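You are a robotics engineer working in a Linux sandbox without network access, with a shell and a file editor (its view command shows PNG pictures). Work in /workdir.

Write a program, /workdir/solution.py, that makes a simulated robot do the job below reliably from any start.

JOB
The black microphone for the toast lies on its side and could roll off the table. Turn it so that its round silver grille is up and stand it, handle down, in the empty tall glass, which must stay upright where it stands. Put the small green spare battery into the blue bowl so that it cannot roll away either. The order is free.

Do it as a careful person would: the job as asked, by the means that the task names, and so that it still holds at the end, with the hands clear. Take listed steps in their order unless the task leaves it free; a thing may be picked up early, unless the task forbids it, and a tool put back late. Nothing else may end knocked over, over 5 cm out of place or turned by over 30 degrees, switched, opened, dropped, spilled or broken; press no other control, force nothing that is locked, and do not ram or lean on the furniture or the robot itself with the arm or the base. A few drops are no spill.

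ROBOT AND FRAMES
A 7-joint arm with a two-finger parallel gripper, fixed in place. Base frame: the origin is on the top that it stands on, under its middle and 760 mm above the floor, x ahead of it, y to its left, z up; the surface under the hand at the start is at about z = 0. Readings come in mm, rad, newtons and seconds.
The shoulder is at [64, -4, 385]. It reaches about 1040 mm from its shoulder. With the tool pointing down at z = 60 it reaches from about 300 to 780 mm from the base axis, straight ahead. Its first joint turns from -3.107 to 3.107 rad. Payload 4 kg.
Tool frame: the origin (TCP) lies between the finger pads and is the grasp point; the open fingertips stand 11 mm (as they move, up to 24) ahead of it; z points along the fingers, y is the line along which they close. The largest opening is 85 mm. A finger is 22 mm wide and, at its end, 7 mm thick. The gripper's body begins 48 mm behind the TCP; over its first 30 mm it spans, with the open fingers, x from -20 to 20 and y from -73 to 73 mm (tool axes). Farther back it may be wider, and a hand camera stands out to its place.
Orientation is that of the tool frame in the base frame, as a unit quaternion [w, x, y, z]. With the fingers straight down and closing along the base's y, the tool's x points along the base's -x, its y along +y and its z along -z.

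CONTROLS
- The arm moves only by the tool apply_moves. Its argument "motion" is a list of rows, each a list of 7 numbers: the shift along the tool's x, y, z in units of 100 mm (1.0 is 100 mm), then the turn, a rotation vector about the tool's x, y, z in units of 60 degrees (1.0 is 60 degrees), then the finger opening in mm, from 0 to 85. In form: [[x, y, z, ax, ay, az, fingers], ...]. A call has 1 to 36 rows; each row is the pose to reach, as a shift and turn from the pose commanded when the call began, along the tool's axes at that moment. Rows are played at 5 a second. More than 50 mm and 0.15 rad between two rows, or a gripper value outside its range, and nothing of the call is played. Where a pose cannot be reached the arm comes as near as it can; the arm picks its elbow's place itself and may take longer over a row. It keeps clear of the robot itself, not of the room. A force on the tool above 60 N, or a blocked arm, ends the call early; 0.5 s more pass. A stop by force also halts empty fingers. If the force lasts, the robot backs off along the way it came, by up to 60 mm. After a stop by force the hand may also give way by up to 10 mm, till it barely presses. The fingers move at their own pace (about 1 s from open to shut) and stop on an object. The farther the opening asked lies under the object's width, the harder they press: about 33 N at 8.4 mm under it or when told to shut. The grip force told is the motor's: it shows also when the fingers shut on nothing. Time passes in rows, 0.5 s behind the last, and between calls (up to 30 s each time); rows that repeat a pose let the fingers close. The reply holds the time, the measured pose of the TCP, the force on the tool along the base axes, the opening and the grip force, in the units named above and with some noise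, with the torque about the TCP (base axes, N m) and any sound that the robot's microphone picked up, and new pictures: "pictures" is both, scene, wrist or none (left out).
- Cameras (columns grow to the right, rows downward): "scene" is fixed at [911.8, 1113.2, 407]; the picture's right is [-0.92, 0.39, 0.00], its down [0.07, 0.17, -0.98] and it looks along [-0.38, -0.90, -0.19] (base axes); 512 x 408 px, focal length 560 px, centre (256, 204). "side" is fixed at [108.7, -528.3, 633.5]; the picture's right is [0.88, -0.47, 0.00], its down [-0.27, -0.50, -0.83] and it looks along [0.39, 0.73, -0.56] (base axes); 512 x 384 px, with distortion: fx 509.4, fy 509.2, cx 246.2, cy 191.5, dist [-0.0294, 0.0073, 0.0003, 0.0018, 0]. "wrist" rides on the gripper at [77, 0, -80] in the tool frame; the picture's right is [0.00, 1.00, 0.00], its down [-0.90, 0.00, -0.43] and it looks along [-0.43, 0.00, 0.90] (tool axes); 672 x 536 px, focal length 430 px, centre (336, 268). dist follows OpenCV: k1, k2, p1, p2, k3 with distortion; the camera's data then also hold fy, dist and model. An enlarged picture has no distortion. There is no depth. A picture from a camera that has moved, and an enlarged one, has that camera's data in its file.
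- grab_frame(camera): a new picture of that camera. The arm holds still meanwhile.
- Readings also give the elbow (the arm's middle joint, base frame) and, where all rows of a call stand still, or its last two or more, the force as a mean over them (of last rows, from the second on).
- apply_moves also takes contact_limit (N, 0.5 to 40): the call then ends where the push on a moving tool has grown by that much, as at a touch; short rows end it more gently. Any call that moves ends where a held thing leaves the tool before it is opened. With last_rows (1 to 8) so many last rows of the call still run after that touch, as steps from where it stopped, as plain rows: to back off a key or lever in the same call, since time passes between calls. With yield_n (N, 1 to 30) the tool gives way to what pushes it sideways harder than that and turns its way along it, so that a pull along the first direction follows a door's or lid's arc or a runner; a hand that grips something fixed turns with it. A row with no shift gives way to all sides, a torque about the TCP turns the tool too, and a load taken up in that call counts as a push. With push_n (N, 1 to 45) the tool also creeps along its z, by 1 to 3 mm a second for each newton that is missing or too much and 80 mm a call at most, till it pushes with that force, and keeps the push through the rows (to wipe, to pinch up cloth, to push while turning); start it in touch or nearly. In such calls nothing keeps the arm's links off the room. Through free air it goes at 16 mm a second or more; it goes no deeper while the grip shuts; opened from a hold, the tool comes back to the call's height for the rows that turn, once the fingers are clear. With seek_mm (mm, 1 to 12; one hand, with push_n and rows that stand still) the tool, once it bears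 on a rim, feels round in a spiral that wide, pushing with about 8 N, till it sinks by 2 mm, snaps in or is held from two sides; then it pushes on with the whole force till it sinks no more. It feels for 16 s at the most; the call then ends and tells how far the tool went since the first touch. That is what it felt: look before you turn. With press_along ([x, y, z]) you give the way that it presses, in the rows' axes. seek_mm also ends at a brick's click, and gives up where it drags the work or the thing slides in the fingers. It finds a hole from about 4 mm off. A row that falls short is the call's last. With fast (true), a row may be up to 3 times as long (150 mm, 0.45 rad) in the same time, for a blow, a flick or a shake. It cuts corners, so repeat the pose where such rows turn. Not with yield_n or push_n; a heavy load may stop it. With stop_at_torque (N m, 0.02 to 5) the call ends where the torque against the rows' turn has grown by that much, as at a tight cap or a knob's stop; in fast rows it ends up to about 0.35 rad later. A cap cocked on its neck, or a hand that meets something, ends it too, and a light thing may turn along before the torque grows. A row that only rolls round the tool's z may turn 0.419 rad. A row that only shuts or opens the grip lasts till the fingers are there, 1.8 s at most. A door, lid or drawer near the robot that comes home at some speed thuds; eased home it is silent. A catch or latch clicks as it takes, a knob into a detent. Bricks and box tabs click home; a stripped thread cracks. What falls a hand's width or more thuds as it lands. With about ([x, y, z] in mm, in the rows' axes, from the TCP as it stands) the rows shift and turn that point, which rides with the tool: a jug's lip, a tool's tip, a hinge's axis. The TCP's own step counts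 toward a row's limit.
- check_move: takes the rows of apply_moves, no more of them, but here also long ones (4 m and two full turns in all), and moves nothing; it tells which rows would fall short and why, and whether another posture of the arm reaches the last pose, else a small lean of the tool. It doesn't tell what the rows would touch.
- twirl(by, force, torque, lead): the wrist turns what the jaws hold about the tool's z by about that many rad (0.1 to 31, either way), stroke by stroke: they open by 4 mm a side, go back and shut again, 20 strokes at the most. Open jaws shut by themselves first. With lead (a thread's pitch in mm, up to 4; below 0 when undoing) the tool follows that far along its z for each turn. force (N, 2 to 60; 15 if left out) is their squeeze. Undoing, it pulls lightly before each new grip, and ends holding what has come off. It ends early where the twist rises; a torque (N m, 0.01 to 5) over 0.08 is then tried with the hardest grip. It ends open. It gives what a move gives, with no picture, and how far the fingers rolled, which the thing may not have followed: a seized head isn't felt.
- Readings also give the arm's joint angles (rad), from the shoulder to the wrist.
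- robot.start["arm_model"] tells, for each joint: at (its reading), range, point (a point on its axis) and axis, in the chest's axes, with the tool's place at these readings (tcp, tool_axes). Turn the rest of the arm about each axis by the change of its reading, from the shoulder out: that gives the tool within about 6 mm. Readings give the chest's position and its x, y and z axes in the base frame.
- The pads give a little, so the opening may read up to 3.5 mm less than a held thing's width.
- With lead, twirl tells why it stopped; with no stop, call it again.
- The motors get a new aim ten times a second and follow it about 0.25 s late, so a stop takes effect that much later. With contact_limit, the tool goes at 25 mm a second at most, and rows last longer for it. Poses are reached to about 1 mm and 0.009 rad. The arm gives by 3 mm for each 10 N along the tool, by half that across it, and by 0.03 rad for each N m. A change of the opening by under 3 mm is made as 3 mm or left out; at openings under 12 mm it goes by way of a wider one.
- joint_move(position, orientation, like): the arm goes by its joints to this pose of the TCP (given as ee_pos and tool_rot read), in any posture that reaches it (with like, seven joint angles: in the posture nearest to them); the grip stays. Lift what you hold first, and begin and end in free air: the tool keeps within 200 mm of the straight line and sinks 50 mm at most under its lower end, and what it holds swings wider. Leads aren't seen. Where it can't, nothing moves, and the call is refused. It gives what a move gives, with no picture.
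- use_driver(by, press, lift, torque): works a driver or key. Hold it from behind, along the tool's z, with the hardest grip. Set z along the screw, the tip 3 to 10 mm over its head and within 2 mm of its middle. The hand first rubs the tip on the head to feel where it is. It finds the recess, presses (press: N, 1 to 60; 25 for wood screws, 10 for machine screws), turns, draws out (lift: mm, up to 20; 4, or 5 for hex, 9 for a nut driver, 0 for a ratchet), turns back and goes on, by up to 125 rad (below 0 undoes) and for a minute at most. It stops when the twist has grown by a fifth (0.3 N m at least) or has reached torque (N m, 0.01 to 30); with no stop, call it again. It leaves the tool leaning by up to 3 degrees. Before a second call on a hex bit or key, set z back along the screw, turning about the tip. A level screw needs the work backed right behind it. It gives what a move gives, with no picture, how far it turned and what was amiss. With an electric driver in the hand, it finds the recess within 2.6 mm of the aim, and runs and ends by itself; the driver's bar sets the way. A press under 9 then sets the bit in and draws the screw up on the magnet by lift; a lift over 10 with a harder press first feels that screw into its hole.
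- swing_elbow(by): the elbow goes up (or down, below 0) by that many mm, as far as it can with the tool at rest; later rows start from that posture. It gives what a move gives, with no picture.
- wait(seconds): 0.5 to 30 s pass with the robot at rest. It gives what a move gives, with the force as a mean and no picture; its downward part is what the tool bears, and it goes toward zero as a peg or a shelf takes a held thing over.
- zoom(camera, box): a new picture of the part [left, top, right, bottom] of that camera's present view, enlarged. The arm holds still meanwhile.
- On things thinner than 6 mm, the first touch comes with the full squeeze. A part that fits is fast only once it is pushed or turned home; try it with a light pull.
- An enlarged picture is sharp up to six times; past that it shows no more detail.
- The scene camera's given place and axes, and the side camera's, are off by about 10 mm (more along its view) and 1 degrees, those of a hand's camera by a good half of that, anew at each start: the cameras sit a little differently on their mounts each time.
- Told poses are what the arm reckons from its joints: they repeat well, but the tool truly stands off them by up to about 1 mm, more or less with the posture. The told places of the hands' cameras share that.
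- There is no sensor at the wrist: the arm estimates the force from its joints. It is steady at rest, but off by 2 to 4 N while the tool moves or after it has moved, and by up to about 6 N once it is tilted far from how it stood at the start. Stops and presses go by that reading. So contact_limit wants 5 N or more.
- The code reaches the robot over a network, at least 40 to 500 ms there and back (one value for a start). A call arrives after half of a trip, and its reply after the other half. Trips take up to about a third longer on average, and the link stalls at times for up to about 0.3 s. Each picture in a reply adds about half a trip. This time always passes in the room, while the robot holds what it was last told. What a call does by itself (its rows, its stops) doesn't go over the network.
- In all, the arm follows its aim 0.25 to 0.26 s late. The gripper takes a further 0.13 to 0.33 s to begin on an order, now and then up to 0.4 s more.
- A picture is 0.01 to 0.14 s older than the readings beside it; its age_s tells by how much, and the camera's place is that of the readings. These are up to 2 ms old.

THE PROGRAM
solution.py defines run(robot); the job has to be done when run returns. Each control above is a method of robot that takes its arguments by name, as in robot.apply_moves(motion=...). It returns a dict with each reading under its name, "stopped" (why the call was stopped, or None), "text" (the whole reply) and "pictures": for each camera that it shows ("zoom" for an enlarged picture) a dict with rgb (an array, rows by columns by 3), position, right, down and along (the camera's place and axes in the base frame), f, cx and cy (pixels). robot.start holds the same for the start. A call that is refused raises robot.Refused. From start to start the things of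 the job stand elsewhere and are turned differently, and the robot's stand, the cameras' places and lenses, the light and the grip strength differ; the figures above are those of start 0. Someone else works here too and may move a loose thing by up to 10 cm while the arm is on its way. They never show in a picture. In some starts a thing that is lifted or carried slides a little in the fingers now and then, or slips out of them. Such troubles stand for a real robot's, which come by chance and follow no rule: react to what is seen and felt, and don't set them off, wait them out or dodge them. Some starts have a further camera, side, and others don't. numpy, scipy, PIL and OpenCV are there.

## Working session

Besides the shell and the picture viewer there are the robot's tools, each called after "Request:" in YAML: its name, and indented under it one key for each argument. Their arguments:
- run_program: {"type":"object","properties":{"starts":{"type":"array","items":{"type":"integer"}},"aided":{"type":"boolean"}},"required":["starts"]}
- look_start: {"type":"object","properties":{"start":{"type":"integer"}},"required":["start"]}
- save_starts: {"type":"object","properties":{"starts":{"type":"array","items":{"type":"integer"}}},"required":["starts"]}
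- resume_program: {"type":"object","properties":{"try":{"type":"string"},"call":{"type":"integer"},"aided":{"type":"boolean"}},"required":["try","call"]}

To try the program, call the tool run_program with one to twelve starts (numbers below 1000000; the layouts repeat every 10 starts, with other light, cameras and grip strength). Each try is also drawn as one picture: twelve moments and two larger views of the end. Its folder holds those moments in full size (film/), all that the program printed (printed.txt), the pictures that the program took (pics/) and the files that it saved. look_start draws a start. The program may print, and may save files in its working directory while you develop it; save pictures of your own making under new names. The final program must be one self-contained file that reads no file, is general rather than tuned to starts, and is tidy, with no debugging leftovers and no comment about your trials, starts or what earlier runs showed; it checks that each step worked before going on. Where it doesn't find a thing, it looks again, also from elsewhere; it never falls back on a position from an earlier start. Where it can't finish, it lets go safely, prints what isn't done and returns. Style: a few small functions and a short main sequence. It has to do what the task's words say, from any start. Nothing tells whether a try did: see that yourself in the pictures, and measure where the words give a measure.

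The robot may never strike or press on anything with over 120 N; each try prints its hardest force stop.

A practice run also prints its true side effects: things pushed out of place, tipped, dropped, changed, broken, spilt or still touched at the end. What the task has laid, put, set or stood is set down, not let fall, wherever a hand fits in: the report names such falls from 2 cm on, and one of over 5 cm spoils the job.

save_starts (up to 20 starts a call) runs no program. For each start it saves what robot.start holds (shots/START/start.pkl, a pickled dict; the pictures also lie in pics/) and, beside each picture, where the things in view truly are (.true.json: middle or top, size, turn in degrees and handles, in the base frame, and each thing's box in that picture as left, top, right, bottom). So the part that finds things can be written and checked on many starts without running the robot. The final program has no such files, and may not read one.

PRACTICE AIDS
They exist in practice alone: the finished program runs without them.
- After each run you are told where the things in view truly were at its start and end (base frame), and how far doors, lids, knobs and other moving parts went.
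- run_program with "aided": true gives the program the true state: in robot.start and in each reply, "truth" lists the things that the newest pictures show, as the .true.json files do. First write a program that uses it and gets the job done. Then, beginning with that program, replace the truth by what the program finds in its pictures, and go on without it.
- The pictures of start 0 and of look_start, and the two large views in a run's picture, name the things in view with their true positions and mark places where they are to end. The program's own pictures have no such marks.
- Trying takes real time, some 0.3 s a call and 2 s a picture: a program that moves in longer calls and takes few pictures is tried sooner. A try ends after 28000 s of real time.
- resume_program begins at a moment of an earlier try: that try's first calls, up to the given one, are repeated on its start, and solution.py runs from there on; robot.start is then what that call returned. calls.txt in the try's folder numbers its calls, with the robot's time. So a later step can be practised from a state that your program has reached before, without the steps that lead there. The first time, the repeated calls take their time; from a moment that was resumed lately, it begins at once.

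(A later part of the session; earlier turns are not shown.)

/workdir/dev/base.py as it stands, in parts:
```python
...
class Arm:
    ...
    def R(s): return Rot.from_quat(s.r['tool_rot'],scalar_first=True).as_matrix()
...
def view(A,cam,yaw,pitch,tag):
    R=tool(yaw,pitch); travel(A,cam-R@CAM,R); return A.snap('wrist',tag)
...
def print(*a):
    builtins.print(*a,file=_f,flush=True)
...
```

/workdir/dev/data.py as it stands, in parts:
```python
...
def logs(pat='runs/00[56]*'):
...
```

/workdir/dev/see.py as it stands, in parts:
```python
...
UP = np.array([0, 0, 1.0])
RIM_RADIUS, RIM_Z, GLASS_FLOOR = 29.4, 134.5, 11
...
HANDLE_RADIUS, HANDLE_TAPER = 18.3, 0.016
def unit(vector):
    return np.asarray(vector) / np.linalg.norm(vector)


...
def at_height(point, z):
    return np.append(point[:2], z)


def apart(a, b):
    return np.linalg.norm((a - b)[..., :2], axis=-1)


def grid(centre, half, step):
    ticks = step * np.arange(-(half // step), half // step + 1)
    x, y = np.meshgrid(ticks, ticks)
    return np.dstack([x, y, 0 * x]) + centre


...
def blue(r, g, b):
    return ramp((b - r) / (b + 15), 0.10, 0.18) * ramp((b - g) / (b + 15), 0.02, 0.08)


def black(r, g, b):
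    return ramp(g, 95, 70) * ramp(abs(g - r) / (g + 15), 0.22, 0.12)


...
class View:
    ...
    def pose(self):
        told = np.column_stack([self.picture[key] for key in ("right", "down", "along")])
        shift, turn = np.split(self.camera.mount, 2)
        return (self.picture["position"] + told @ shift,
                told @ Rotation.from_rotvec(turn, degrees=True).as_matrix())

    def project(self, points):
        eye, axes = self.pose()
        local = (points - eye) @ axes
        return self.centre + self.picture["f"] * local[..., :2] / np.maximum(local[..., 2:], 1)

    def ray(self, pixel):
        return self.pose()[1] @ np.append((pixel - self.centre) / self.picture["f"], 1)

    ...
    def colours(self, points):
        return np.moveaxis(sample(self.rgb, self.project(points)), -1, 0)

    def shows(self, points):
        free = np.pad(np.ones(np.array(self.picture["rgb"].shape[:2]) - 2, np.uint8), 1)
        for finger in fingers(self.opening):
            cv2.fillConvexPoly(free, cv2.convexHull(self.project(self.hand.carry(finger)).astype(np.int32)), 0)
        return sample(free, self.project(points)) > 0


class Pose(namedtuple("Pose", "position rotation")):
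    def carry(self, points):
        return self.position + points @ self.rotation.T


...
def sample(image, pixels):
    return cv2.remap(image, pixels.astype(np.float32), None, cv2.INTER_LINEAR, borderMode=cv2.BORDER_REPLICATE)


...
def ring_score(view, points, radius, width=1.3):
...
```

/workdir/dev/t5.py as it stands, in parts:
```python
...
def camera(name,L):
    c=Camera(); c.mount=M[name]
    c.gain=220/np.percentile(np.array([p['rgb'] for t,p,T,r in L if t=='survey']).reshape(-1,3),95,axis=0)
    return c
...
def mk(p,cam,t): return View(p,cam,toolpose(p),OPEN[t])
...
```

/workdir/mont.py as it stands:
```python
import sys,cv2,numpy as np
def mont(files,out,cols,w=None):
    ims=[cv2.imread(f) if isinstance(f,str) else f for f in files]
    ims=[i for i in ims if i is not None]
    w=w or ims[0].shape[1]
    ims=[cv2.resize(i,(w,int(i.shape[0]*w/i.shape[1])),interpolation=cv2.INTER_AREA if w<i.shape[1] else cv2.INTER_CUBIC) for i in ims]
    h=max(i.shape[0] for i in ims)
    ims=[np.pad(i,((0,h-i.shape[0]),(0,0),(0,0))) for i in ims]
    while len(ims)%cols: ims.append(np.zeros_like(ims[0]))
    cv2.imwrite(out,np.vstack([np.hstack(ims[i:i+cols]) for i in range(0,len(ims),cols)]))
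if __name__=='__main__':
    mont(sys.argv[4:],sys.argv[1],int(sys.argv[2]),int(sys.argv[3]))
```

```bash
cd /workdir/dev && cat > t8.py <<'EOF'
from t5 import *
import sys; sys.path.insert(0,'/workdir')
from mont import mont
CROSS=np.array([0,0,8.])
def handle_edge(view, side):
    rgb=cv2.GaussianBlur(view.rgb,(0,0),1)
    light=np.log(rgb[...,1]+10)-black(*np.moveaxis(rgb,-1,0))*.5
    rise=side*(np.roll(light,-2,1)-np.roll(light,2,1))
    dark=np.roll(black(*np.moveaxis(rgb,-1,0)),side*4,1)
    edge=(np.sqrt(np.clip(rise,0,1))*dark).astype(np.float32)
    middle=view.project(view.hand.carry(CROSS))[0]
    rows=np.arange(5,290,3.)
    low,slope=np.meshgrid(np.arange(40,95,.25),np.arange(-.03,.16,.002))
    u=middle+side*(low.reshape(-1,1)+slope.reshape(-1,1)*(rows-rows[-1]))
    parts=[sample(edge,np.dstack([c,c*0+rows])).mean(1) for c in np.array_split(u,2)]
    score=np.concatenate(parts)
    line=np.column_stack([u[score.argmax()],rows])
    return line[[0,-1]],score.max()
def held(view,R0=HANDLE_RADIUS,K=HANDLE_TAPER):
    edges=[handle_edge(view,s) for s in(-1,1)]
    eye=view.pose()[0]; grip=view.hand.carry(CROSS)
    N=[unit(s*np.cross(view.ray(l[1]),view.ray(l[0]))) for s,(l,_) in zip((-1,1),edges)]
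    N=[n*np.sign(n@(grip-eye)) for n in N]
    along=unit(np.cross(*N)); along*=-np.sign(along@view.hand.rotation[:,0])
    def solve(R0,K):
        axis=unit(np.linalg.solve([*N,along],[K,K,1]))
        return eye+np.linalg.solve([*N,axis],[R0,R0,axis@(grip-eye)]),axis
    return solve,edges,N
if __name__=='__main__':
  out=[]; D=[]
  for name,L in logs():
    cam=camera(name,L); o=[]
    for t,p,T,r in L:
        if t in('micshut','lift2','standoff','atrim'):
            v=mk(p,cam,t); m=T['microphone']; R=v.hand.rotation
            h=unit(np.cross(R[:,1],UP)); h*=np.sign(h@(R[:,2]-R[:,0]))
            ti=np.radians(m['tilt']); a=h*np.sin(ti)+UP*np.cos(ti); c=np.array(m['centre'])
            solve,edges,N=held(v); P,A=solve(HANDLE_RADIUS,HANDLE_TAPER)
            g=c+a*37; D.append([np.mean([n@(g-v.pose()[0]) for n in N]),np.mean([n@a for n in N]),t=='atrim'])
            d=R.T@(P-g); tip=R.T@(P-A*146-(c-a*109)); w=np.degrees(R.T@np.cross(a,A)); at=R.T@a; nrm=np.cross([0,1,0],at)
            o.append('%s %.2f %.2f s%5.1f n%5.1f y%5.1f ang%5.1f tip%5.1f %5.1f'%(t[:4],edges[0][1],edges[1][1],d@at,d@nrm,d[1],w[1],tip@nrm,tip[1]))
            if t in('standoff','lift2') :
                im=p['rgb'][...,::-1].copy()
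                for l,_ in edges: cv2.line(im,tuple(l[0].round().astype(int)),tuple(l[1].round().astype(int)),(0,0,255),1)
                out.append(im[:,200:470])
    print(name[4:].ljust(8),' | '.join(o))
  D=np.array(D); print(D.mean(0),D.std(0)); print((D[D[:,2]>0].mean(0)*[1,100,1]),D[D[:,2]>0].std(0)*[1,100,1], D[:,1].mean())
  mont(out,'/workdir/v/a.png',10,200)
EOF
python3 t8.py
```

```text
start0   mics 0.76 0.92 s -0.3 n  6.7 y  0.4 ang  0.1 tip  6.5   1.2 | lift 0.92 0.99 s  0.1 n  7.4 y -0.6 ang  0.7 tip  5.7   1.2 | stan 0.99 1.00 s -0.9 n 12.2 y  0.7 ang  3.3 tip  3.9   0.9 | atri 1.00 1.00 s -1.8 n 14.0 y  0.5 ang  5.0 tip  1.3   1.0
start11  mics 0.79 0.91 s  0.5 n  6.1 y  0.8 ang  0.4 tip  5.2   1.6 | lift 0.97 0.96 s -0.3 n  6.9 y  0.6 ang  0.6 tip  5.5   1.1 | stan 0.99 0.85 s -0.1 n  9.6 y  2.1 ang  0.8 tip  7.6   1.6 | atri 0.98 0.96 s  0.2 n  8.5 y  1.3 ang  0.4 tip  7.5   1.2
start5   mics 0.73 0.94 s -0.3 n  7.5 y  1.1 ang  0.6 tip  6.0   1.9 | lift 0.88 0.99 s -0.1 n  6.5 y -0.4 ang -0.3 tip  7.4   1.8 | stan 1.00 0.90 s  1.6 n 12.7 y  1.6 ang  1.8 tip  8.1   1.3 | atri 0.98 0.93 s  3.6 n -2.2 y  1.3 ang-18.4 tip 44.8   1.6
start1   mics 0.80 0.90 s  0.6 n  7.2 y  0.9 ang -0.0 tip  7.3   1.5 | lift 0.96 0.99 s -0.1 n  6.9 y  1.2 ang  0.1 tip  6.8   2.0 | stan 1.00 0.93 s  2.9 n  9.4 y  1.0 ang  0.3 tip  8.5   1.8 | atri 0.99 0.97 s  2.7 n 11.2 y  1.9 ang  1.9 tip  6.4   1.1
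start12  mics 0.72 0.89 s -0.7 n 10.8 y  2.3 ang  0.6 tip  9.3   2.0 | lift 0.84 0.94 s  0.1 n  5.3 y  1.2 ang -1.6 tip  9.5   2.1 | stan 0.87 0.88 s -1.2 n 12.9 y  2.1 ang  1.1 tip 10.1   2.5 | atri 0.97 1.00 s -2.3 n 16.0 y  2.7 ang  2.6 tip  9.3   1.6
start13  mics 0.84 0.89 s -0.7 n  5.0 y  0.4 ang  0.2 tip  4.5   0.9 | lift 1.00 1.00 s -0.4 n  6.9 y  0.6 ang  0.9 tip  4.6   1.4 | stan 1.00 0.99 s -1.2 n  6.9 y  1.5 ang  0.1 tip  6.6   0.7 | atri 0.98 0.92 s -0.9 n  7.2 y  1.6 ang -0.0 tip  7.2   1.8
start14  mics 0.74 0.96 s  1.1 n  1.8 y  1.4 ang -0.8 tip  3.9   1.7 | lift 0.89 0.95 s  0.3 n  0.1 y  0.4 ang -1.2 tip  3.0   0.9 | stan 1.00 1.00 s -0.2 n 10.1 y  1.9 ang  2.9 tip  2.7   1.3 | atri 0.99 0.94 s  0.2 n  6.5 y  1.4 ang  0.1 tip  6.4   1.9
start15  mics 0.67 0.96 s -0.3 n  7.8 y  0.7 ang  0.6 tip  6.2   1.2 | lift 0.85 0.98 s  0.7 n  4.6 y -0.4 ang -1.7 tip  8.9   1.1 | stan 1.00 0.94 s -0.5 n 14.1 y  1.2 ang  2.8 tip  6.9   0.3 | atri 0.99 1.00 s -0.6 n 14.2 y  1.4 ang  1.1 tip 11.2   2.3
start2   mics 0.69 0.97 s  0.5 n  6.7 y -0.1 ang -0.6 tip  8.1   1.6 | lift 0.89 0.92 s  0.0 n  5.1 y -0.5 ang -1.3 tip  8.3   1.9 | stan 0.89 0.99 s -0.7 n 15.8 y -0.6 ang  2.4 tip  9.7   0.5 | atri 0.95 0.99 s -1.2 n 16.6 y  0.2 ang  3.0 tip  8.9   0.3
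start3   mics 0.76 0.87 s  0.3 n  5.9 y  0.6 ang  0.3 tip  5.2   1.5 | lift 0.88 0.98 s  0.7 n  2.1 y  0.8 ang -2.6 tip  8.6   2.9 | stan 1.00 1.00 s -0.4 n 10.3 y  2.0 ang  1.5 tip  6.4   1.1 | atri 1.00 0.90 s -0.1 n  7.9 y  1.8 ang  1.2 tip  4.8   1.4
start4   mics 0.74 0.89 s  0.0 n 12.3 y  1.3 ang  0.6 tip 10.8   1.1 | lift 0.88 0.98 s -0.3 n  9.4 y  0.8 ang -0.3 tip 10.1   1.1 | stan 1.00 1.00 s -1.6 n 20.0 y  1.9 ang  4.2 tip  9.3   0.6 | atri 1.00 0.90 s -0.9 n 17.3 y  2.1 ang  2.3 tip 11.5   1.3
start6   mics 0.81 0.93 s -1.7 n  9.0 y  0.3 ang  1.6 tip  4.8   0.9 | lift 1.00 0.99 s -2.6 n  9.0 y  0.7 ang  1.4 tip  5.5   1.4 | stan 0.98 0.90 s -2.2 n 12.2 y  1.0 ang  3.2 tip  4.0   1.9 | atri 1.00 1.00 s -2.2 n 14.1 y  0.7 ang  3.8 tip  4.4   0.5
start7   mics 0.88 0.94 s -0.1 n  8.0 y  0.3 ang  1.4 tip  4.5  -0.2 | lift 1.00 0.99 s -0.5 n  7.5 y  0.4 ang  1.0 tip  4.9   0.2 | stan 1.00 0.92 s -0.3 n  7.0 y  0.6 ang  1.6 tip  2.9   0.6 | atri 1.00 1.00 s -1.1 n 10.6 y -0.1 ang  3.1 tip  2.6   0.5
start8   mics 0.79 0.89 s  0.2 n  7.6 y  0.4 ang  0.5 tip  6.2   0.9 | lift 0.95 0.98 s -1.5 n  7.4 y  0.4 ang  0.1 tip  7.2   1.3 | stan 0.94 1.00 s -1.4 n 10.9 y  0.3 ang  1.6 tip  6.9   1.1 | atri 0.99 0.83 s -1.2 n  7.4 y  1.6 ang  0.0 tip  7.2   0.1
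start9   mics 0.79 0.86 s -0.2 n  6.9 y  1.4 ang  0.4 tip  5.9   1.6 | lift 0.92 0.99 s -0.2 n  6.9 y  0.7 ang  0.7 tip  5.2   2.2 | stan 1.00 1.00 s -0.1 n  8.8 y  0.5 ang  0.3 tip  8.0   0.4 | atri 1.00 1.00 s -0.1 n  7.8 y  0.4 ang -1.1 tip 10.4   1.1
[17.02  0.01  0.25] [0.52 0.01 0.43]
[16.81  1.51  1.  ] [0.6  1.28 0.  ] 0.014457391290770493
```

View /workdir/v/a.png

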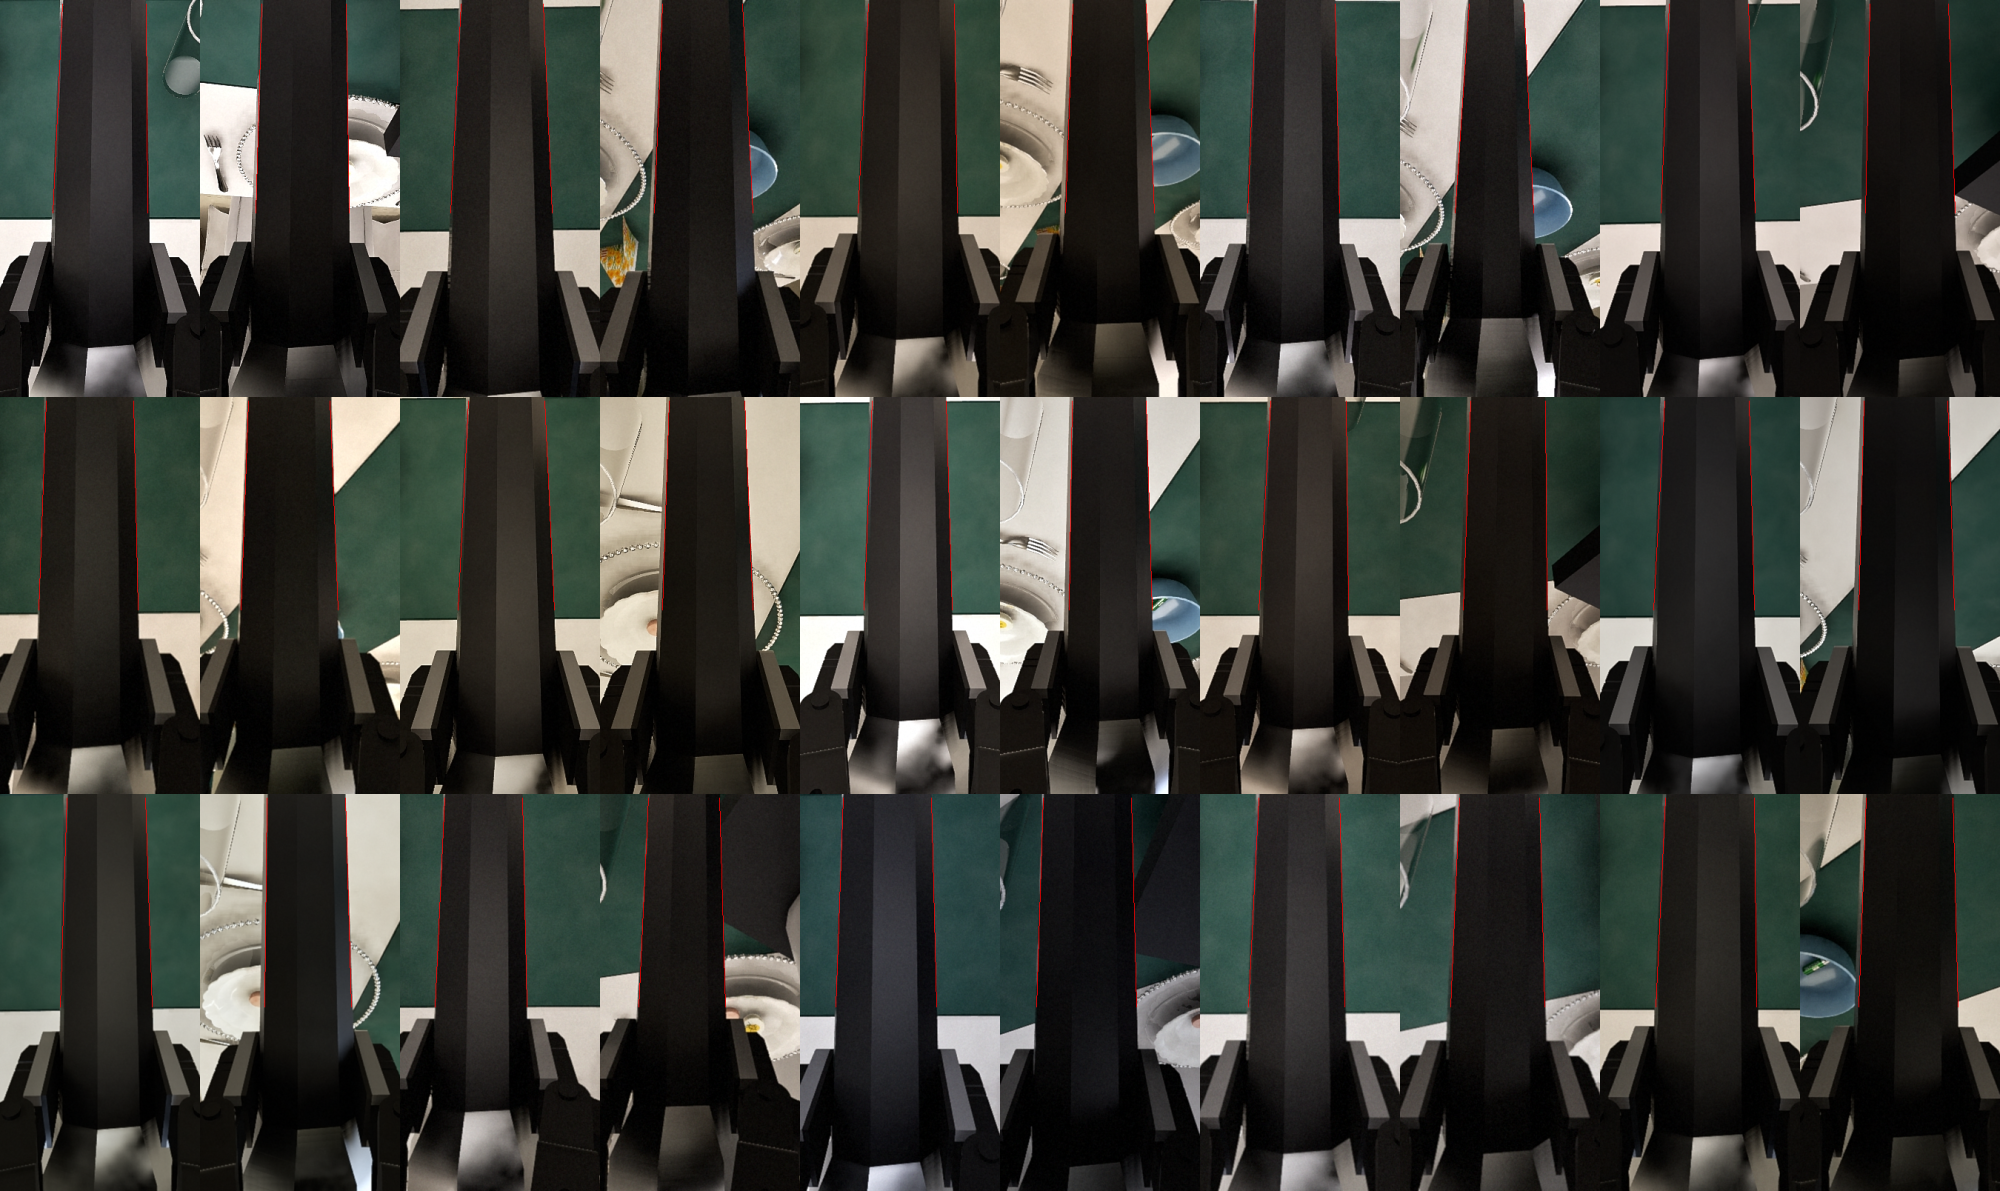

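```bash
cd /workdir/dev && cat > t9.py <<'EOF'
from t8 import *
out=[]
for name,L in logs():
    if name[4:] not in('start4','start0','start2','start13','start9'): continue
    cam=camera(name,L)
    for t,p,T,r in L:
        if t in('micshut','lift2','standoff','atrim'):
            v=mk(p,cam,t); solve,edges,N=held(v)
            im=(255*(p['rgb'][...,::-1]/255.)**.5).astype(np.uint8)
            parts=[]
            for row in(20,270):
                pr=[]
                for l,_ in edges:
                    u=np.interp(row,l[:,1],l[:,0])
                    c=cv2.resize(cv2.getRectSubPix(im,(31,15),(u,row)),None,fx=7,fy=7,interpolation=cv2.INTER_NEAREST)
                    c[:20,108]=(0,0,255); pr.append(c)
                parts.append(np.hstack(pr))
            c=np.vstack(parts); cv2.putText(c,name[4:]+t,(130,60),0,.6,(0,255,255),1); out.append(np.pad(c,((0,8),(0,8),(0,0))))
mont(out,'/workdir/v/a.png',4)
EOF
python3 t9.py
```

```text
(no output)
```

View /workdir/v/a.png

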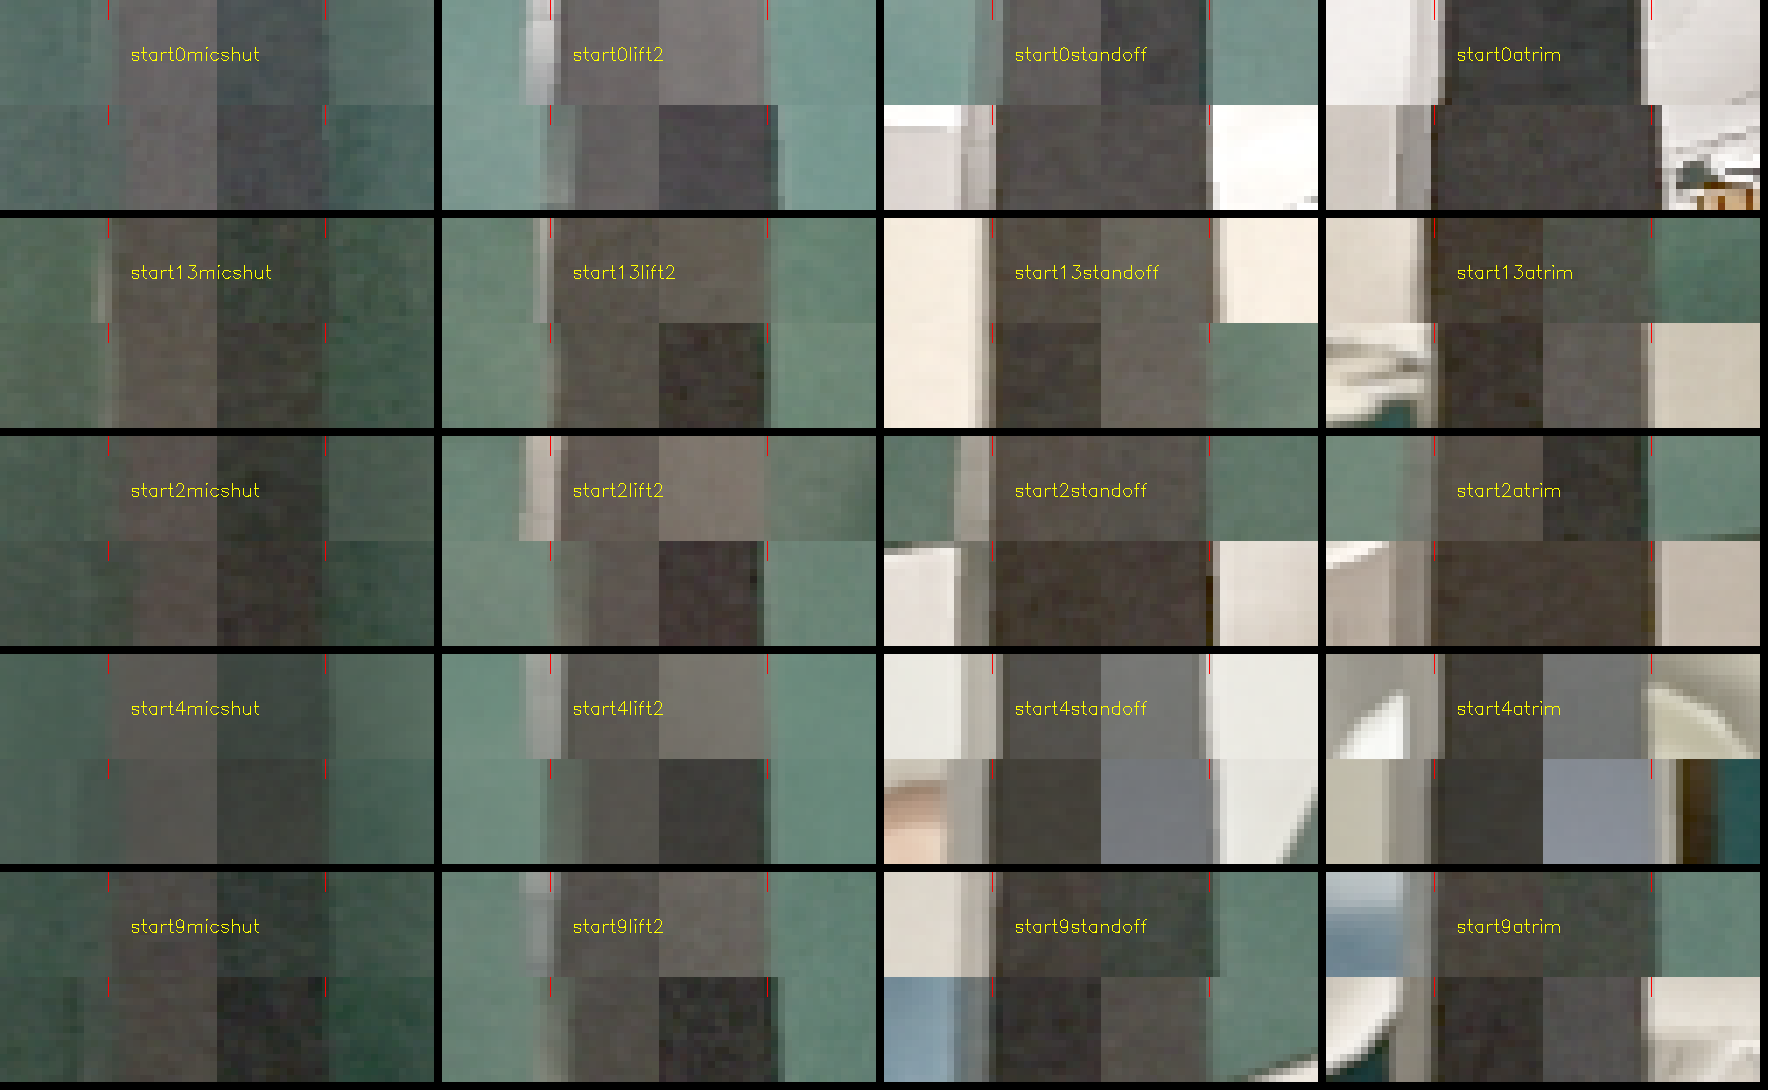

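```bash
cd /workdir/dev && python3 - <<'EOF'
s=open('t8.py').read()
a=s.index("    light=");b=s.index("    middle=")
s=s[:a]+'''    rise=np.maximum(side*cv2.Sobel(rgb@np.float32([-1,2,0]),-1,1,0)/8,0)
    dark=np.roll(black(*np.moveaxis(rgb,-1,0)),side*SH,1)
    edge=(dark*rise/(cv2.dilate(rise,np.ones((1,13)))+EPS)).astype(np.float32)
'''+s[b:]
s=s.replace("CROSS=np","import os\nSH=int(os.environ.get('SH',7)); EPS=float(os.environ.get('EPS',3)); HANDLE_RADIUS=17.3; HANDLE_TAPER=.015\nCROSS=np")
s=s.replace("D.append([","(name,t)!=('005_start5','atrim') and D.append([")
open('t8.py','w').write(s)
EOF
python3 t8.py
```

```text
start0   mics 0.63 0.70 s -0.3 n  2.2 y  0.7 ang  0.8 tip  0.2   1.4 | lift 0.68 0.87 s  0.1 n  2.6 y  0.3 ang  1.0 tip  0.0   1.0 | stan 0.83 0.89 s -0.3 n  4.5 y  0.7 ang  1.7 tip  0.2   1.1 | atri 0.87 0.91 s -0.7 n  3.3 y  0.6 ang  1.5 tip -0.5   0.8
start11  mics 0.58 0.66 s  0.5 n  0.9 y  1.0 ang  0.3 tip  0.1   1.7 | lift 0.72 0.85 s -0.3 n -2.5 y  0.3 ang -2.0 tip  2.6   1.4 | stan 0.88 0.72 s -0.0 n  3.3 y  1.8 ang  1.6 tip -0.7   1.6 | atri 0.84 0.79 s  0.3 n  1.8 y  1.1 ang  0.4 tip  0.7   1.2
start5   mics 0.56 0.70 s -0.3 n  3.1 y  1.3 ang  1.3 tip -0.1   1.9 | lift 0.67 0.86 s -0.1 n -1.0 y -0.2 ang  1.2 tip -4.1   0.4 | stan 0.87 0.79 s  2.1 n  4.1 y  1.2 ang  0.7 tip  2.3   1.2 | atri 0.85 0.80 s  1.1 n -9.4 y  1.1 ang-18.4 tip 37.5   1.2
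start1   mics 0.62 0.67 s  0.5 n  2.5 y  1.2 ang  1.1 tip -0.3   1.8 | lift 0.68 0.87 s -0.2 n -3.1 y  0.8 ang -2.5 tip  3.4   2.6 | stan 0.88 0.81 s  2.7 n  3.6 y  1.6 ang  1.0 tip  1.0   1.5 | atri 0.88 0.85 s  3.1 n  4.3 y  2.0 ang  1.3 tip  0.9   1.4
start12  mics 0.44 0.65 s -0.6 n -0.1 y  1.4 ang  1.2 tip -3.1   1.0 | lift 0.69 0.79 s -0.1 n -0.3 y  1.2 ang  1.1 tip -3.1   0.8 | stan 0.68 0.75 s -1.0 n  6.2 y  1.9 ang  1.1 tip  3.4   2.2 | atri 0.87 0.90 s -1.5 n -0.4 y  1.3 ang  0.1 tip -0.8   0.6
start13  mics 0.73 0.64 s -0.7 n  0.0 y  0.7 ang  0.9 tip -2.2   1.4 | lift 0.82 0.86 s -0.2 n  0.2 y  0.9 ang  0.5 tip -1.1   1.7 | stan 0.91 0.88 s -1.2 n  0.7 y  1.5 ang  1.6 tip -3.3   1.3 | atri 0.82 0.79 s -1.0 n  2.4 y  1.9 ang  2.2 tip -3.2   1.9
start14  mics 0.54 0.74 s  1.1 n -1.4 y  1.7 ang  0.5 tip -2.7   1.6 | lift 0.69 0.85 s  0.3 n -4.9 y  0.4 ang  1.0 tip -7.5   0.1 | stan 0.86 0.92 s  0.4 n -0.2 y  1.8 ang  0.4 tip -1.3   1.3 | atri 0.68 0.84 s  0.2 n -5.0 y  0.3 ang  0.2 tip -5.5   1.0
start15  mics 0.50 0.73 s -0.2 n -2.4 y  0.1 ang  0.3 tip -3.2   0.6 | lift 0.71 0.87 s  0.5 n -0.3 y -0.3 ang  1.6 tip -4.3   0.0 | stan 0.84 0.82 s  0.2 n -1.5 y -0.3 ang  0.5 tip -2.7  -0.4 | atri 0.85 0.88 s -0.5 n  6.1 y  1.1 ang  1.2 tip  3.1   1.9
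start2   mics 0.43 0.68 s  0.3 n  4.6 y  0.6 ang  0.5 tip  3.3   1.6 | lift 0.66 0.81 s -0.1 n  1.3 y -0.3 ang  1.9 tip -3.6   0.7 | stan 0.73 0.84 s -0.1 n  6.3 y -0.5 ang  1.1 tip  3.4   0.3 | atri 0.80 0.88 s -0.3 n  0.8 y -0.8 ang  0.7 tip -0.9  -0.5
start3   mics 0.55 0.64 s  0.3 n  1.1 y  0.8 ang  0.9 tip -1.3   1.5 | lift 0.65 0.86 s  0.6 n -2.6 y  1.1 ang  1.0 tip -5.2   1.5 | stan 0.80 0.88 s -0.1 n  2.3 y  1.5 ang  0.8 tip  0.2   1.7 | atri 0.84 0.78 s  0.1 n  1.2 y  1.3 ang  0.8 tip -0.9   1.8
start4   mics 0.51 0.66 s -0.1 n  7.6 y  1.6 ang  1.7 tip  3.2   1.0 | lift 0.71 0.85 s -0.4 n  3.0 y  0.8 ang  1.7 tip -1.3   0.1 | stan 0.85 0.91 s -0.4 n  9.4 y  1.7 ang  1.3 tip  6.0   0.6 | atri 0.79 0.80 s -0.1 n  1.4 y  0.8 ang -0.7 tip  3.3   0.6
start6   mics 0.73 0.69 s -1.4 n  2.5 y  0.8 ang  1.2 tip -0.6   1.4 | lift 0.83 0.86 s -2.4 n  1.9 y  1.1 ang  0.6 tip  0.4   1.7 | stan 0.80 0.75 s -1.4 n  2.7 y  1.3 ang  1.4 tip -0.8   2.5 | atri 0.89 0.89 s -1.2 n  3.7 y  1.4 ang  2.0 tip -1.3   0.9
start7   mics 0.68 0.67 s  0.0 n  1.0 y  0.8 ang  1.1 tip -1.7   0.3 | lift 0.83 0.86 s -0.4 n  0.1 y  0.7 ang  0.3 tip -0.7   0.6 | stan 0.81 0.75 s -0.2 n  1.2 y  0.8 ang  1.6 tip -2.8   1.0 | atri 0.86 0.90 s -0.5 n  0.8 y  0.4 ang  1.0 tip -1.8   0.6
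start8   mics 0.64 0.66 s  0.2 n  2.7 y  0.5 ang  1.2 tip -0.4   1.1 | lift 0.71 0.85 s -1.5 n -2.3 y  0.1 ang -2.3 tip  3.5   1.6 | stan 0.81 0.84 s -1.2 n  4.1 y  0.5 ang  1.6 tip  0.1   0.8 | atri 0.80 0.70 s -1.2 n -0.8 y  0.7 ang  0.2 tip -1.3   0.4
start9   mics 0.57 0.61 s -0.1 n  1.4 y  1.5 ang  0.7 tip -0.4   1.7 | lift 0.64 0.86 s -0.1 n -1.4 y  0.8 ang  1.1 tip -4.3   1.1 | stan 0.82 0.85 s -0.1 n  2.3 y  0.3 ang  0.3 tip  1.5   0.6 | atri 0.73 0.89 s -0.2 n  1.4 y  0.1 ang -0.7 tip  3.1   1.1
[17.1   0.01  0.24] [0.4  0.   0.43]
[17.1   1.31  1.  ] [0.36 0.21 0.  ] 0.012908369457827432
```

```bash
cd /workdir/dev && python3 - <<'EOF'
s=open('t8.py').read()
s=s.replace("17.3; HANDLE_TAPER=.015","float(os.environ.get('R',17.1)); HANDLE_TAPER=.013")
s=s.replace("    return line[[0,-1]],score.max()","""    if os.environ.get('OUT'):
        mag=np.linalg.norm(cv2.Sobel(cv2.GaussianBlur(view.rgb,(0,0),.6),-1,1,0),axis=2)/8
        off=np.arange(-2,14,.25)
        prof=np.median(sample(mag,line+side*off[:,None,None]*[1,0]),axis=1)
        pk=[k for k in range(1,38) if prof[k]>=prof[max(0,k-3):k+4].max() and prof[k]>float(os.environ['OUT'])*prof[-12:].mean()]
        if pk: line[:,0]+=side*off[pk[-1]]
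    return line[[0,-1]],score.max()""")
open('t8.py','w').write(s)
EOF
OUT=2 R=17.5 python3 t8.py;OUT=1.5 R=17.5 python3 t8.py | tail -2
```

```text
start0   mics 0.63 0.70 s -0.3 n  3.8 y  0.7 ang -0.0 tip  3.8   1.4 | lift 0.68 0.87 s  0.2 n  0.3 y -0.2 ang  0.4 tip -0.7   0.4 | stan 0.83 0.89 s -0.2 n  1.6 y  0.1 ang  1.1 tip -1.3   0.4 | atri 0.87 0.91 s -0.6 n  0.8 y  0.0 ang  0.9 tip -1.5   0.2
start11  mics 0.58 0.66 s  0.5 n -0.6 y  0.6 ang -0.2 tip -0.1   1.2 | lift 0.72 0.85 s -0.2 n -1.1 y  0.4 ang -2.7 tip  5.8   1.5 | stan 0.88 0.72 s  0.0 n  1.5 y  1.3 ang  1.2 tip -1.5   1.0 | atri 0.84 0.79 s  0.3 n  0.2 y  0.7 ang  0.0 tip  0.1   0.6
start5   mics 0.56 0.70 s -0.3 n  4.6 y  1.3 ang  0.5 tip  3.3   2.0 | lift 0.67 0.86 s -0.1 n  0.3 y -0.1 ang  0.5 tip -1.0   0.5 | stan 0.87 0.79 s  2.1 n  0.5 y  0.5 ang  0.4 tip -0.5   0.4 | atri 0.85 0.80 s -0.0 n-12.8 y  0.4 ang-18.7 tip 34.9   0.4
start1   mics 0.62 0.67 s  0.5 n  3.7 y  1.2 ang  0.3 tip  2.9   1.7 | lift 0.68 0.87 s -0.3 n -4.3 y  0.4 ang -3.1 tip  3.6   2.1 | stan 0.88 0.81 s  2.9 n  1.2 y  1.1 ang  0.7 tip -0.5   0.8 | atri 0.88 0.85 s  3.2 n  1.9 y  1.5 ang  1.0 tip -0.6   0.8
start12  mics 0.44 0.65 s -0.6 n  1.1 y  1.5 ang  0.4 tip -0.1   1.1 | lift 0.69 0.79 s -0.1 n  0.8 y  1.2 ang  0.3 tip  0.0   0.8 | stan 0.68 0.75 s -0.9 n  1.6 y  0.9 ang  0.5 tip  0.2   1.1 | atri 0.87 0.90 s -1.5 n  1.1 y  1.3 ang -0.6 tip  2.8   0.7
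start13  mics 0.73 0.64 s -0.7 n -0.2 y  0.5 ang  0.2 tip -0.8   1.1 | lift 0.82 0.86 s -0.2 n  1.9 y  0.9 ang -0.2 tip  2.5   1.6 | stan 0.91 0.88 s -1.2 n  2.0 y  1.4 ang  0.8 tip -0.1   1.2 | atri 0.82 0.79 s -1.0 n  3.7 y  1.8 ang  1.4 tip  0.0   1.8
start14  mics 0.54 0.74 s  1.1 n -3.8 y  1.1 ang -0.0 tip -3.7   0.9 | lift 0.69 0.85 s  0.2 n -3.6 y  0.4 ang  0.3 tip -4.3   0.1 | stan 0.86 0.92 s  0.5 n -3.1 y  1.1 ang  0.1 tip -3.2   0.5 | atri 0.68 0.84 s  0.2 n -3.7 y  0.4 ang -0.6 tip -2.3   1.0
start15  mics 0.50 0.73 s -0.2 n -0.9 y  0.1 ang -0.5 tip  0.3   0.7 | lift 0.71 0.87 s  0.5 n  1.2 y -0.2 ang  0.8 tip -0.8   0.1 | stan 0.84 0.82 s  0.2 n -0.1 y -0.2 ang -0.3 tip  0.8  -0.3 | atri 0.85 0.88 s -0.3 n  1.7 y  0.2 ang  0.6 tip  0.2   0.9
start2   mics 0.43 0.68 s  0.4 n  1.1 y -0.2 ang -0.1 tip  1.4   0.8 | lift 0.66 0.81 s -0.1 n  2.8 y -0.2 ang  1.1 tip -0.1   0.8 | stan 0.73 0.84 s -0.0 n  2.8 y -1.2 ang  0.5 tip  1.5  -0.4 | atri 0.80 0.88 s -0.3 n  2.2 y -0.8 ang -0.1 tip  2.6  -0.5
start3   mics 0.55 0.64 s  0.3 n -1.9 y  0.2 ang  0.4 tip -2.9   0.8 | lift 0.65 0.86 s  0.5 n -1.4 y  1.1 ang  0.3 tip -2.1   1.6 | stan 0.80 0.88 s -0.1 n -0.9 y  0.8 ang  0.3 tip -1.8   0.8 | atri 0.84 0.78 s  0.1 n -1.8 y  0.5 ang  0.3 tip -2.6   0.9
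start4   mics 0.51 0.66 s  0.0 n  4.5 y  0.9 ang  1.1 tip  1.6   0.3 | lift 0.71 0.85 s -0.4 n  4.4 y  0.8 ang  0.9 tip  2.1   0.2 | stan 0.85 0.91 s -0.2 n  5.7 y  0.9 ang  0.7 tip  3.9  -0.2 | atri 0.79 0.80 s  0.0 n  2.5 y  0.9 ang -1.5 tip  6.4   0.6
start6   mics 0.73 0.69 s -1.4 n  1.6 y  0.5 ang  0.5 tip  0.3   1.0 | lift 0.83 0.86 s -2.3 n  3.3 y  1.1 ang -0.2 tip  3.8   1.6 | stan 0.80 0.75 s -1.4 n  4.8 y  1.2 ang  0.5 tip  3.6   2.3 | atri 0.89 0.89 s -1.1 n  5.9 y  1.3 ang  1.1 tip  3.1   0.7
start7   mics 0.68 0.67 s  0.1 n  2.1 y  0.7 ang  0.3 tip  1.2   0.1 | lift 0.83 0.86 s -0.3 n  1.4 y  0.7 ang -0.4 tip  2.4   0.5 | stan 0.81 0.75 s -0.2 n  2.4 y  0.8 ang  0.8 tip  0.3   0.9 | atri 0.86 0.90 s -0.5 n  2.1 y  0.4 ang  0.3 tip  1.3   0.5
start8   mics 0.64 0.66 s  0.2 n  4.0 y  0.5 ang  0.5 tip  2.7   1.1 | lift 0.71 0.85 s -1.4 n -1.0 y  0.1 ang -3.0 tip  6.6   1.6 | stan 0.81 0.84 s -1.1 n  1.6 y -0.1 ang  1.1 tip -1.3   0.2 | atri 0.80 0.70 s -1.1 n  0.5 y  0.7 ang -0.5 tip  1.9   0.5
start9   mics 0.57 0.61 s -0.1 n  2.5 y  1.4 ang  0.0 tip  2.5   1.7 | lift 0.64 0.86 s -0.2 n -0.3 y  0.8 ang  0.4 tip -1.5   1.1 | stan 0.82 0.85 s -0.1 n -0.4 y -0.4 ang -0.2 tip  0.1  -0.2 | atri 0.73 0.89 s -0.2 n -0.9 y -0.5 ang -1.2 tip  2.2   0.4
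[17.35  0.01  0.24] [0.34 0.   0.43]
[17.34  1.28  1.  ] [0.33 0.22 0.  ] 0.012618040489432433
[17.4   0.01  0.24] [0.32 0.   0.43]
[17.34  1.28  1.  ] [0.33 0.22 0.  ] 0.012571777708340871
```

```bash
cd /workdir/dev && cat > t10.py <<'EOF'
from t5 import *
def spots(views,usemask,base=.15,dil=7):
    points=grid(np.array([60,0,RIM_Z]),800,1.25)
    total=0
    for v in views:
        s=cv2.dilate(ring_score(v,points,RIM_RADIUS),cv2.getStructuringElement(cv2.MORPH_ELLIPSE,(dil,dil)))
        if usemask: s=s*(1-cv2.blur(blue(*v.colours(points)),(48,48)))
        total=total+np.maximum(s-base,0)*v.shows(points)
    out=[]
    for _ in range(4):
        p=points.reshape(-1,3)[total.argmax()]; out.append((total.max(),p)); total=total*(apart(points,p)>50)
    return out
for name,L in logs():
    cam=camera(name,L); cam.mount=np.zeros(6)
    g=np.array([T for t,p,T,r in L if t=='glass'][0]['glass']['top'])
    V=[mk(p,cam,t) for t,p,T,r in L if t=='survey']
    print(name[4:].ljust(8),end='')
    for a in((0,.15,7),(1,.15,7),(1,.15,11),(1,.1,11)):
        t0=time.time()
        print(' '.join('%.2f%s'%(s,'*' if apart(p,g)<25 else ' ') for s,p in spots(V,*a)),end=' | ')
    print('%.1f'%(time.time()-t0))
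EOF
python3 t10.py
```

```text
start0  1.50* 0.51  0.47  0.41  | 1.50* 0.41  0.32  0.30  | 1.50* 0.41  0.33  0.33  | 1.60* 0.51  0.43  0.43  | 2.3
start11 0.42  0.39  0.33  0.32* | 0.39  0.33  0.32* 0.28  | 0.44* 0.39  0.33  0.31  | 0.54* 0.44  0.43  0.38  | 2.2
start5  0.86* 0.50  0.42  0.39  | 0.86* 0.39  0.38  0.37  | 0.86* 0.39  0.38  0.37  | 1.01* 0.46  0.45  0.43  | 2.1
start1  0.63* 0.44  0.35  0.34  | 0.63* 0.35  0.29  0.25  | 0.63* 0.35  0.29  0.29  | 0.73* 0.40  0.39  0.38  | 2.2
start12 0.65* 0.54  0.47  0.41  | 0.65* 0.41  0.37  0.31  | 0.65* 0.42  0.37  0.33  | 0.70* 0.52  0.46  0.43  | 2.1
start13 1.15* 0.41  0.39  0.36  | 1.15* 0.36  0.35  0.34  | 1.15* 0.39  0.35  0.34  | 1.30* 0.49  0.43  0.39  | 2.1
start14 0.54  0.48  0.40  0.37  | 0.40  0.37  0.36* 0.29  | 0.40  0.37  0.36* 0.29  | 0.48  0.44  0.41* 0.36  | 2.1
start15 0.89* 0.59  0.53  0.40  | 0.89* 0.40  0.39  0.32  | 1.12* 0.41  0.40  0.34  | 1.27* 0.51  0.48  0.44  | 2.2
start2  0.62* 0.46  0.40  0.31  | 0.62* 0.31  0.26  0.24  | 0.62* 0.32  0.27  0.26  | 0.67* 0.42  0.37  0.36  | 2.2
start3  1.32* 0.57  0.48  0.48  | 1.32* 0.48  0.41  0.40  | 1.48* 0.52  0.41  0.40  | 1.63* 0.67  0.51  0.49  | 2.2
start4  0.54  0.51  0.45  0.42* | 0.44  0.42* 0.41  0.40  | 0.44  0.42  0.42* 0.41  | 0.52  0.51  0.50  0.47* | 2.1
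start6  1.10* 0.49  0.48  0.37  | 1.10* 0.37  0.34  0.32  | 1.13* 0.37  0.34  0.34  | 1.23* 0.46  0.44  0.42  | 2.0
start7  0.57* 0.44  0.41  0.35  | 0.57* 0.41  0.35  0.35  | 0.57* 0.42  0.38  0.35  | 0.62* 0.52  0.48  0.41  | 2.2
start8  1.24* 0.44  0.38  0.30  | 1.24* 0.30  0.27  0.27  | 1.41* 0.30  0.30  0.29  | 1.56* 0.45  0.39  0.37  | 2.2
start9  1.00* 0.45  0.44  0.41  | 1.00* 0.44  0.41  0.39  | 1.00* 0.45  0.44  0.41  | 1.10* 0.59  0.54  0.49  | 2.1
```

```bash
cd /workdir/dev && cat > t11.py <<'EOF'
from t5 import *
def sectors(view, points, radius, n, width=1.3):
    step = points[0, 1, 0] - points[0, 0, 0]
    grey = cv2.GaussianBlur(view.colours(points).mean(0), (0, 0), 0.7)
    gx, gy = cv2.Sobel(grey, -1, 1, 0), cv2.Sobel(grey, -1, 0, 1)
    grain = np.median(cv2.Sobel(cv2.GaussianBlur(view.rgb.mean(2), (0, 0), 0.7), -1, 1, 0) ** 2)
    power = gx * gx + gy * gy + 12 * grain + 1e-3
    x, y, _ = np.moveaxis(grid(0, radius + 3 * width + step, step), 2, 0)
    ring = np.exp(-0.5 * ((np.hypot(x, y) - radius) / width) ** 2)
    ang=np.arctan2(y,x); A=(gx * gx - gy * gy) / power; B=2 * gx * gy / power
    out=[]
    for k in range(n):
        w=ring*(np.cos(ang-2*np.pi*k/n)>np.cos(np.pi/n)); w/=w.sum()
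        out.append(cv2.filter2D(A,-1,w*np.cos(2*ang))+cv2.filter2D(B,-1,w*np.sin(2*ang)))
    return np.array(out)
def top(total,points,g):
    out=[]
    for _ in range(3):
        p=points.reshape(-1,3)[total.argmax()]; out.append('%.2f%s'%(total.max(),'*' if apart(p,g)<25 else ' ')); total=total*(apart(points,p)>50)
    return ' '.join(out)
K=cv2.getStructuringElement(cv2.MORPH_ELLIPSE,(11,11))
for name,L in logs():
    cam=camera(name,L); cam.mount=np.zeros(6)
    g=np.array([T for t,p,T,r in L if t=='glass'][0]['glass']['top'])
    V=[mk(p,cam,t) for t,p,T,r in L if t=='survey']
    points=grid(np.array([60,0,RIM_Z]),800,1.25)
    S=[sectors(v,points,RIM_RADIUS,4) for v in V]; W=[v.shows(points) for v in V]; B=[1-cv2.blur(blue(*v.colours(points)),(48,48)) for v in V]
    print(name[4:].ljust(8),end='')
    for f,base in((lambda s:s.mean(0),.15),(lambda s:s.mean(0),.1),(lambda s:s.min(0),.05),(lambda s:s.min(0),0),(lambda s:(s.min(0)+s.mean(0))/2,.1)):
        print(top(sum((cv2.dilate(f(s),K)*b-base)*w for s,w,b in zip(S,W,B)),points,g),end=' | ')
    o=[]
    for t,p,T,r in L:
        if t in('glass','standoff'):
            Q=grid(at_height(g,RIM_Z),150,.5); s=sectors(mk(p,camera(name,L),t),Q,RIM_RADIUS,4); nr=apart(Q,g)<8
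            o.append('%.2f/%.2f,%.2f/%.2f'%(s.mean(0)[nr].max(),s.mean(0)[~nr].max(),s.min(0)[nr].max(),s.min(0)[~nr].max()))
    print('\n        ',' '.join(o))
EOF
python3 t11.py
```

```text
start0  1.50* 0.34  0.33  | 1.60* 0.49  0.43  | 1.68* 0.31  0.23  | 1.78* 0.36  0.34  | 1.59* 0.27  0.25  | 
         0.82/0.21,0.80/0.15 0.82/0.22,0.79/0.15 0.80/0.20,0.79/0.15 0.43/0.21,-0.00/0.12
start11 0.44* 0.39  0.28  | 0.54* 0.44  0.43  | 0.40  0.32* 0.27  | 0.45  0.42* 0.37  | 0.39  0.35* 0.25  | 
         0.53/0.31,0.43/0.09 0.62/0.28,0.59/0.07 0.51/0.21,0.45/0.10 0.43/0.28,0.06/0.12
start5  0.87* 0.37  0.29  | 1.02* 0.42  0.41  | 0.42  0.31* 0.26  | 0.47  0.41* 0.36  | 0.48* 0.38  0.25  | 
         0.59/0.31,0.54/0.10 0.60/0.25,0.59/0.14 0.54/0.26,0.47/0.13 0.28/0.25,-0.06/0.07
start1  0.63* 0.30  0.29  | 0.73* 0.40  0.39  | 0.52* 0.27  0.21  | 0.62* 0.32  0.31  | 0.54* 0.25  0.22  | 
         0.55/0.31,0.43/0.13 0.58/0.30,0.57/0.12 0.49/0.22,0.41/0.12 0.55/0.31,0.46/0.14
start12 0.65* 0.42  0.33  | 0.70* 0.52  0.46  | 0.58* 0.36  0.35  | 0.63* 0.45  0.41  | 0.61* 0.32  0.29  | 
         0.74/0.24,0.68/0.21 0.75/0.25,0.65/0.16 0.76/0.29,0.69/0.22 0.80/0.27,0.78/0.09
start13 1.14* 0.39  0.33  | 1.29* 0.49  0.43  | 1.05* 0.31  0.28  | 1.20* 0.38  0.36  | 1.08* 0.28  0.24  | 
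         0.62/0.24,0.59/0.07 0.57/0.20,0.52/0.07 0.51/0.21,0.46/0.09 0.56/0.21,0.53/0.09
start14 0.36* 0.31  0.29  | 0.46  0.41* 0.39  | 0.35* 0.32  0.25  | 0.40* 0.37  0.35  | 0.33* 0.30  0.22  | 
         0.64/0.22,0.59/0.09 0.62/0.26,0.61/0.09 0.58/0.26,0.48/0.14 0.57/0.23,0.42/0.12
start15 1.12* 0.35  0.34  | 1.27* 0.46  0.45  | 0.83* 0.34  0.19  | 0.93* 0.39  0.29  | 0.90* 0.32  0.18  | 
         0.63/0.30,0.61/0.14 0.60/0.24,0.59/0.11 0.58/0.32,0.51/0.16 0.60/0.29,0.53/0.15
start2  0.62* 0.31  0.26  | 0.67* 0.41  0.36  | 0.57* 0.25  0.23  | 0.62* 0.35  0.32  | 0.58* 0.20  0.18  | 
         0.71/0.26,0.66/0.22 0.74/0.26,0.67/0.21 0.74/0.28,0.71/0.23 0.77/0.26,0.75/0.09
start3  1.47* 0.53  0.41  | 1.62* 0.68  0.51  | 1.38* 0.35  0.29  | 1.53* 0.40  0.39  | 1.42* 0.38  0.37  | 
         0.66/0.26,0.62/0.10 0.67/0.23,0.60/0.10 0.61/0.26,0.54/0.09 0.62/0.24,0.59/0.11
start4  0.42  0.41  0.41* | 0.52  0.51  0.49  | 0.46* 0.34  0.25  | 0.51* 0.39  0.35  | 0.43* 0.33  0.26  | 
         0.59/0.27,0.56/0.12 0.58/0.29,0.57/0.09 0.56/0.28,0.52/0.18 0.59/0.26,0.54/0.12
start6  1.13* 0.36  0.33  | 1.23* 0.46  0.43  | 1.03* 0.37  0.33  | 1.13* 0.47  0.43  | 1.05* 0.33  0.31  | 
         0.85/0.22,0.83/0.14 0.84/0.23,0.83/0.13 0.84/0.20,0.82/0.10 0.80/0.25,0.77/0.09
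start7  0.57* 0.42  0.39  | 0.62* 0.52  0.49  | 0.41* 0.40  0.33  | 0.50  0.46* 0.43  | 0.49* 0.38  0.34  | 
         0.72/0.21,0.67/0.11 0.73/0.20,0.67/0.07 0.72/0.20,0.66/0.09 0.68/0.25,0.55/0.11
start8  1.41* 0.31  0.30  | 1.56* 0.46  0.39  | 0.82* 0.29  0.28  | 0.97* 0.38  0.34  | 1.12* 0.27  0.25  | 
         0.66/0.17,0.61/0.06 0.66/0.21,0.51/0.12 0.68/0.23,0.60/0.11 0.69/0.25,0.56/0.10
start9  1.00* 0.44  0.44  | 1.10* 0.59  0.54  | 0.85* 0.38  0.36  | 0.95* 0.46  0.43  | 0.90* 0.38  0.33  | 
         0.61/0.45,0.59/0.33 0.63/0.47,0.55/0.35 0.61/0.27,0.47/0.13 0.56/0.34,0.47/0.19
```

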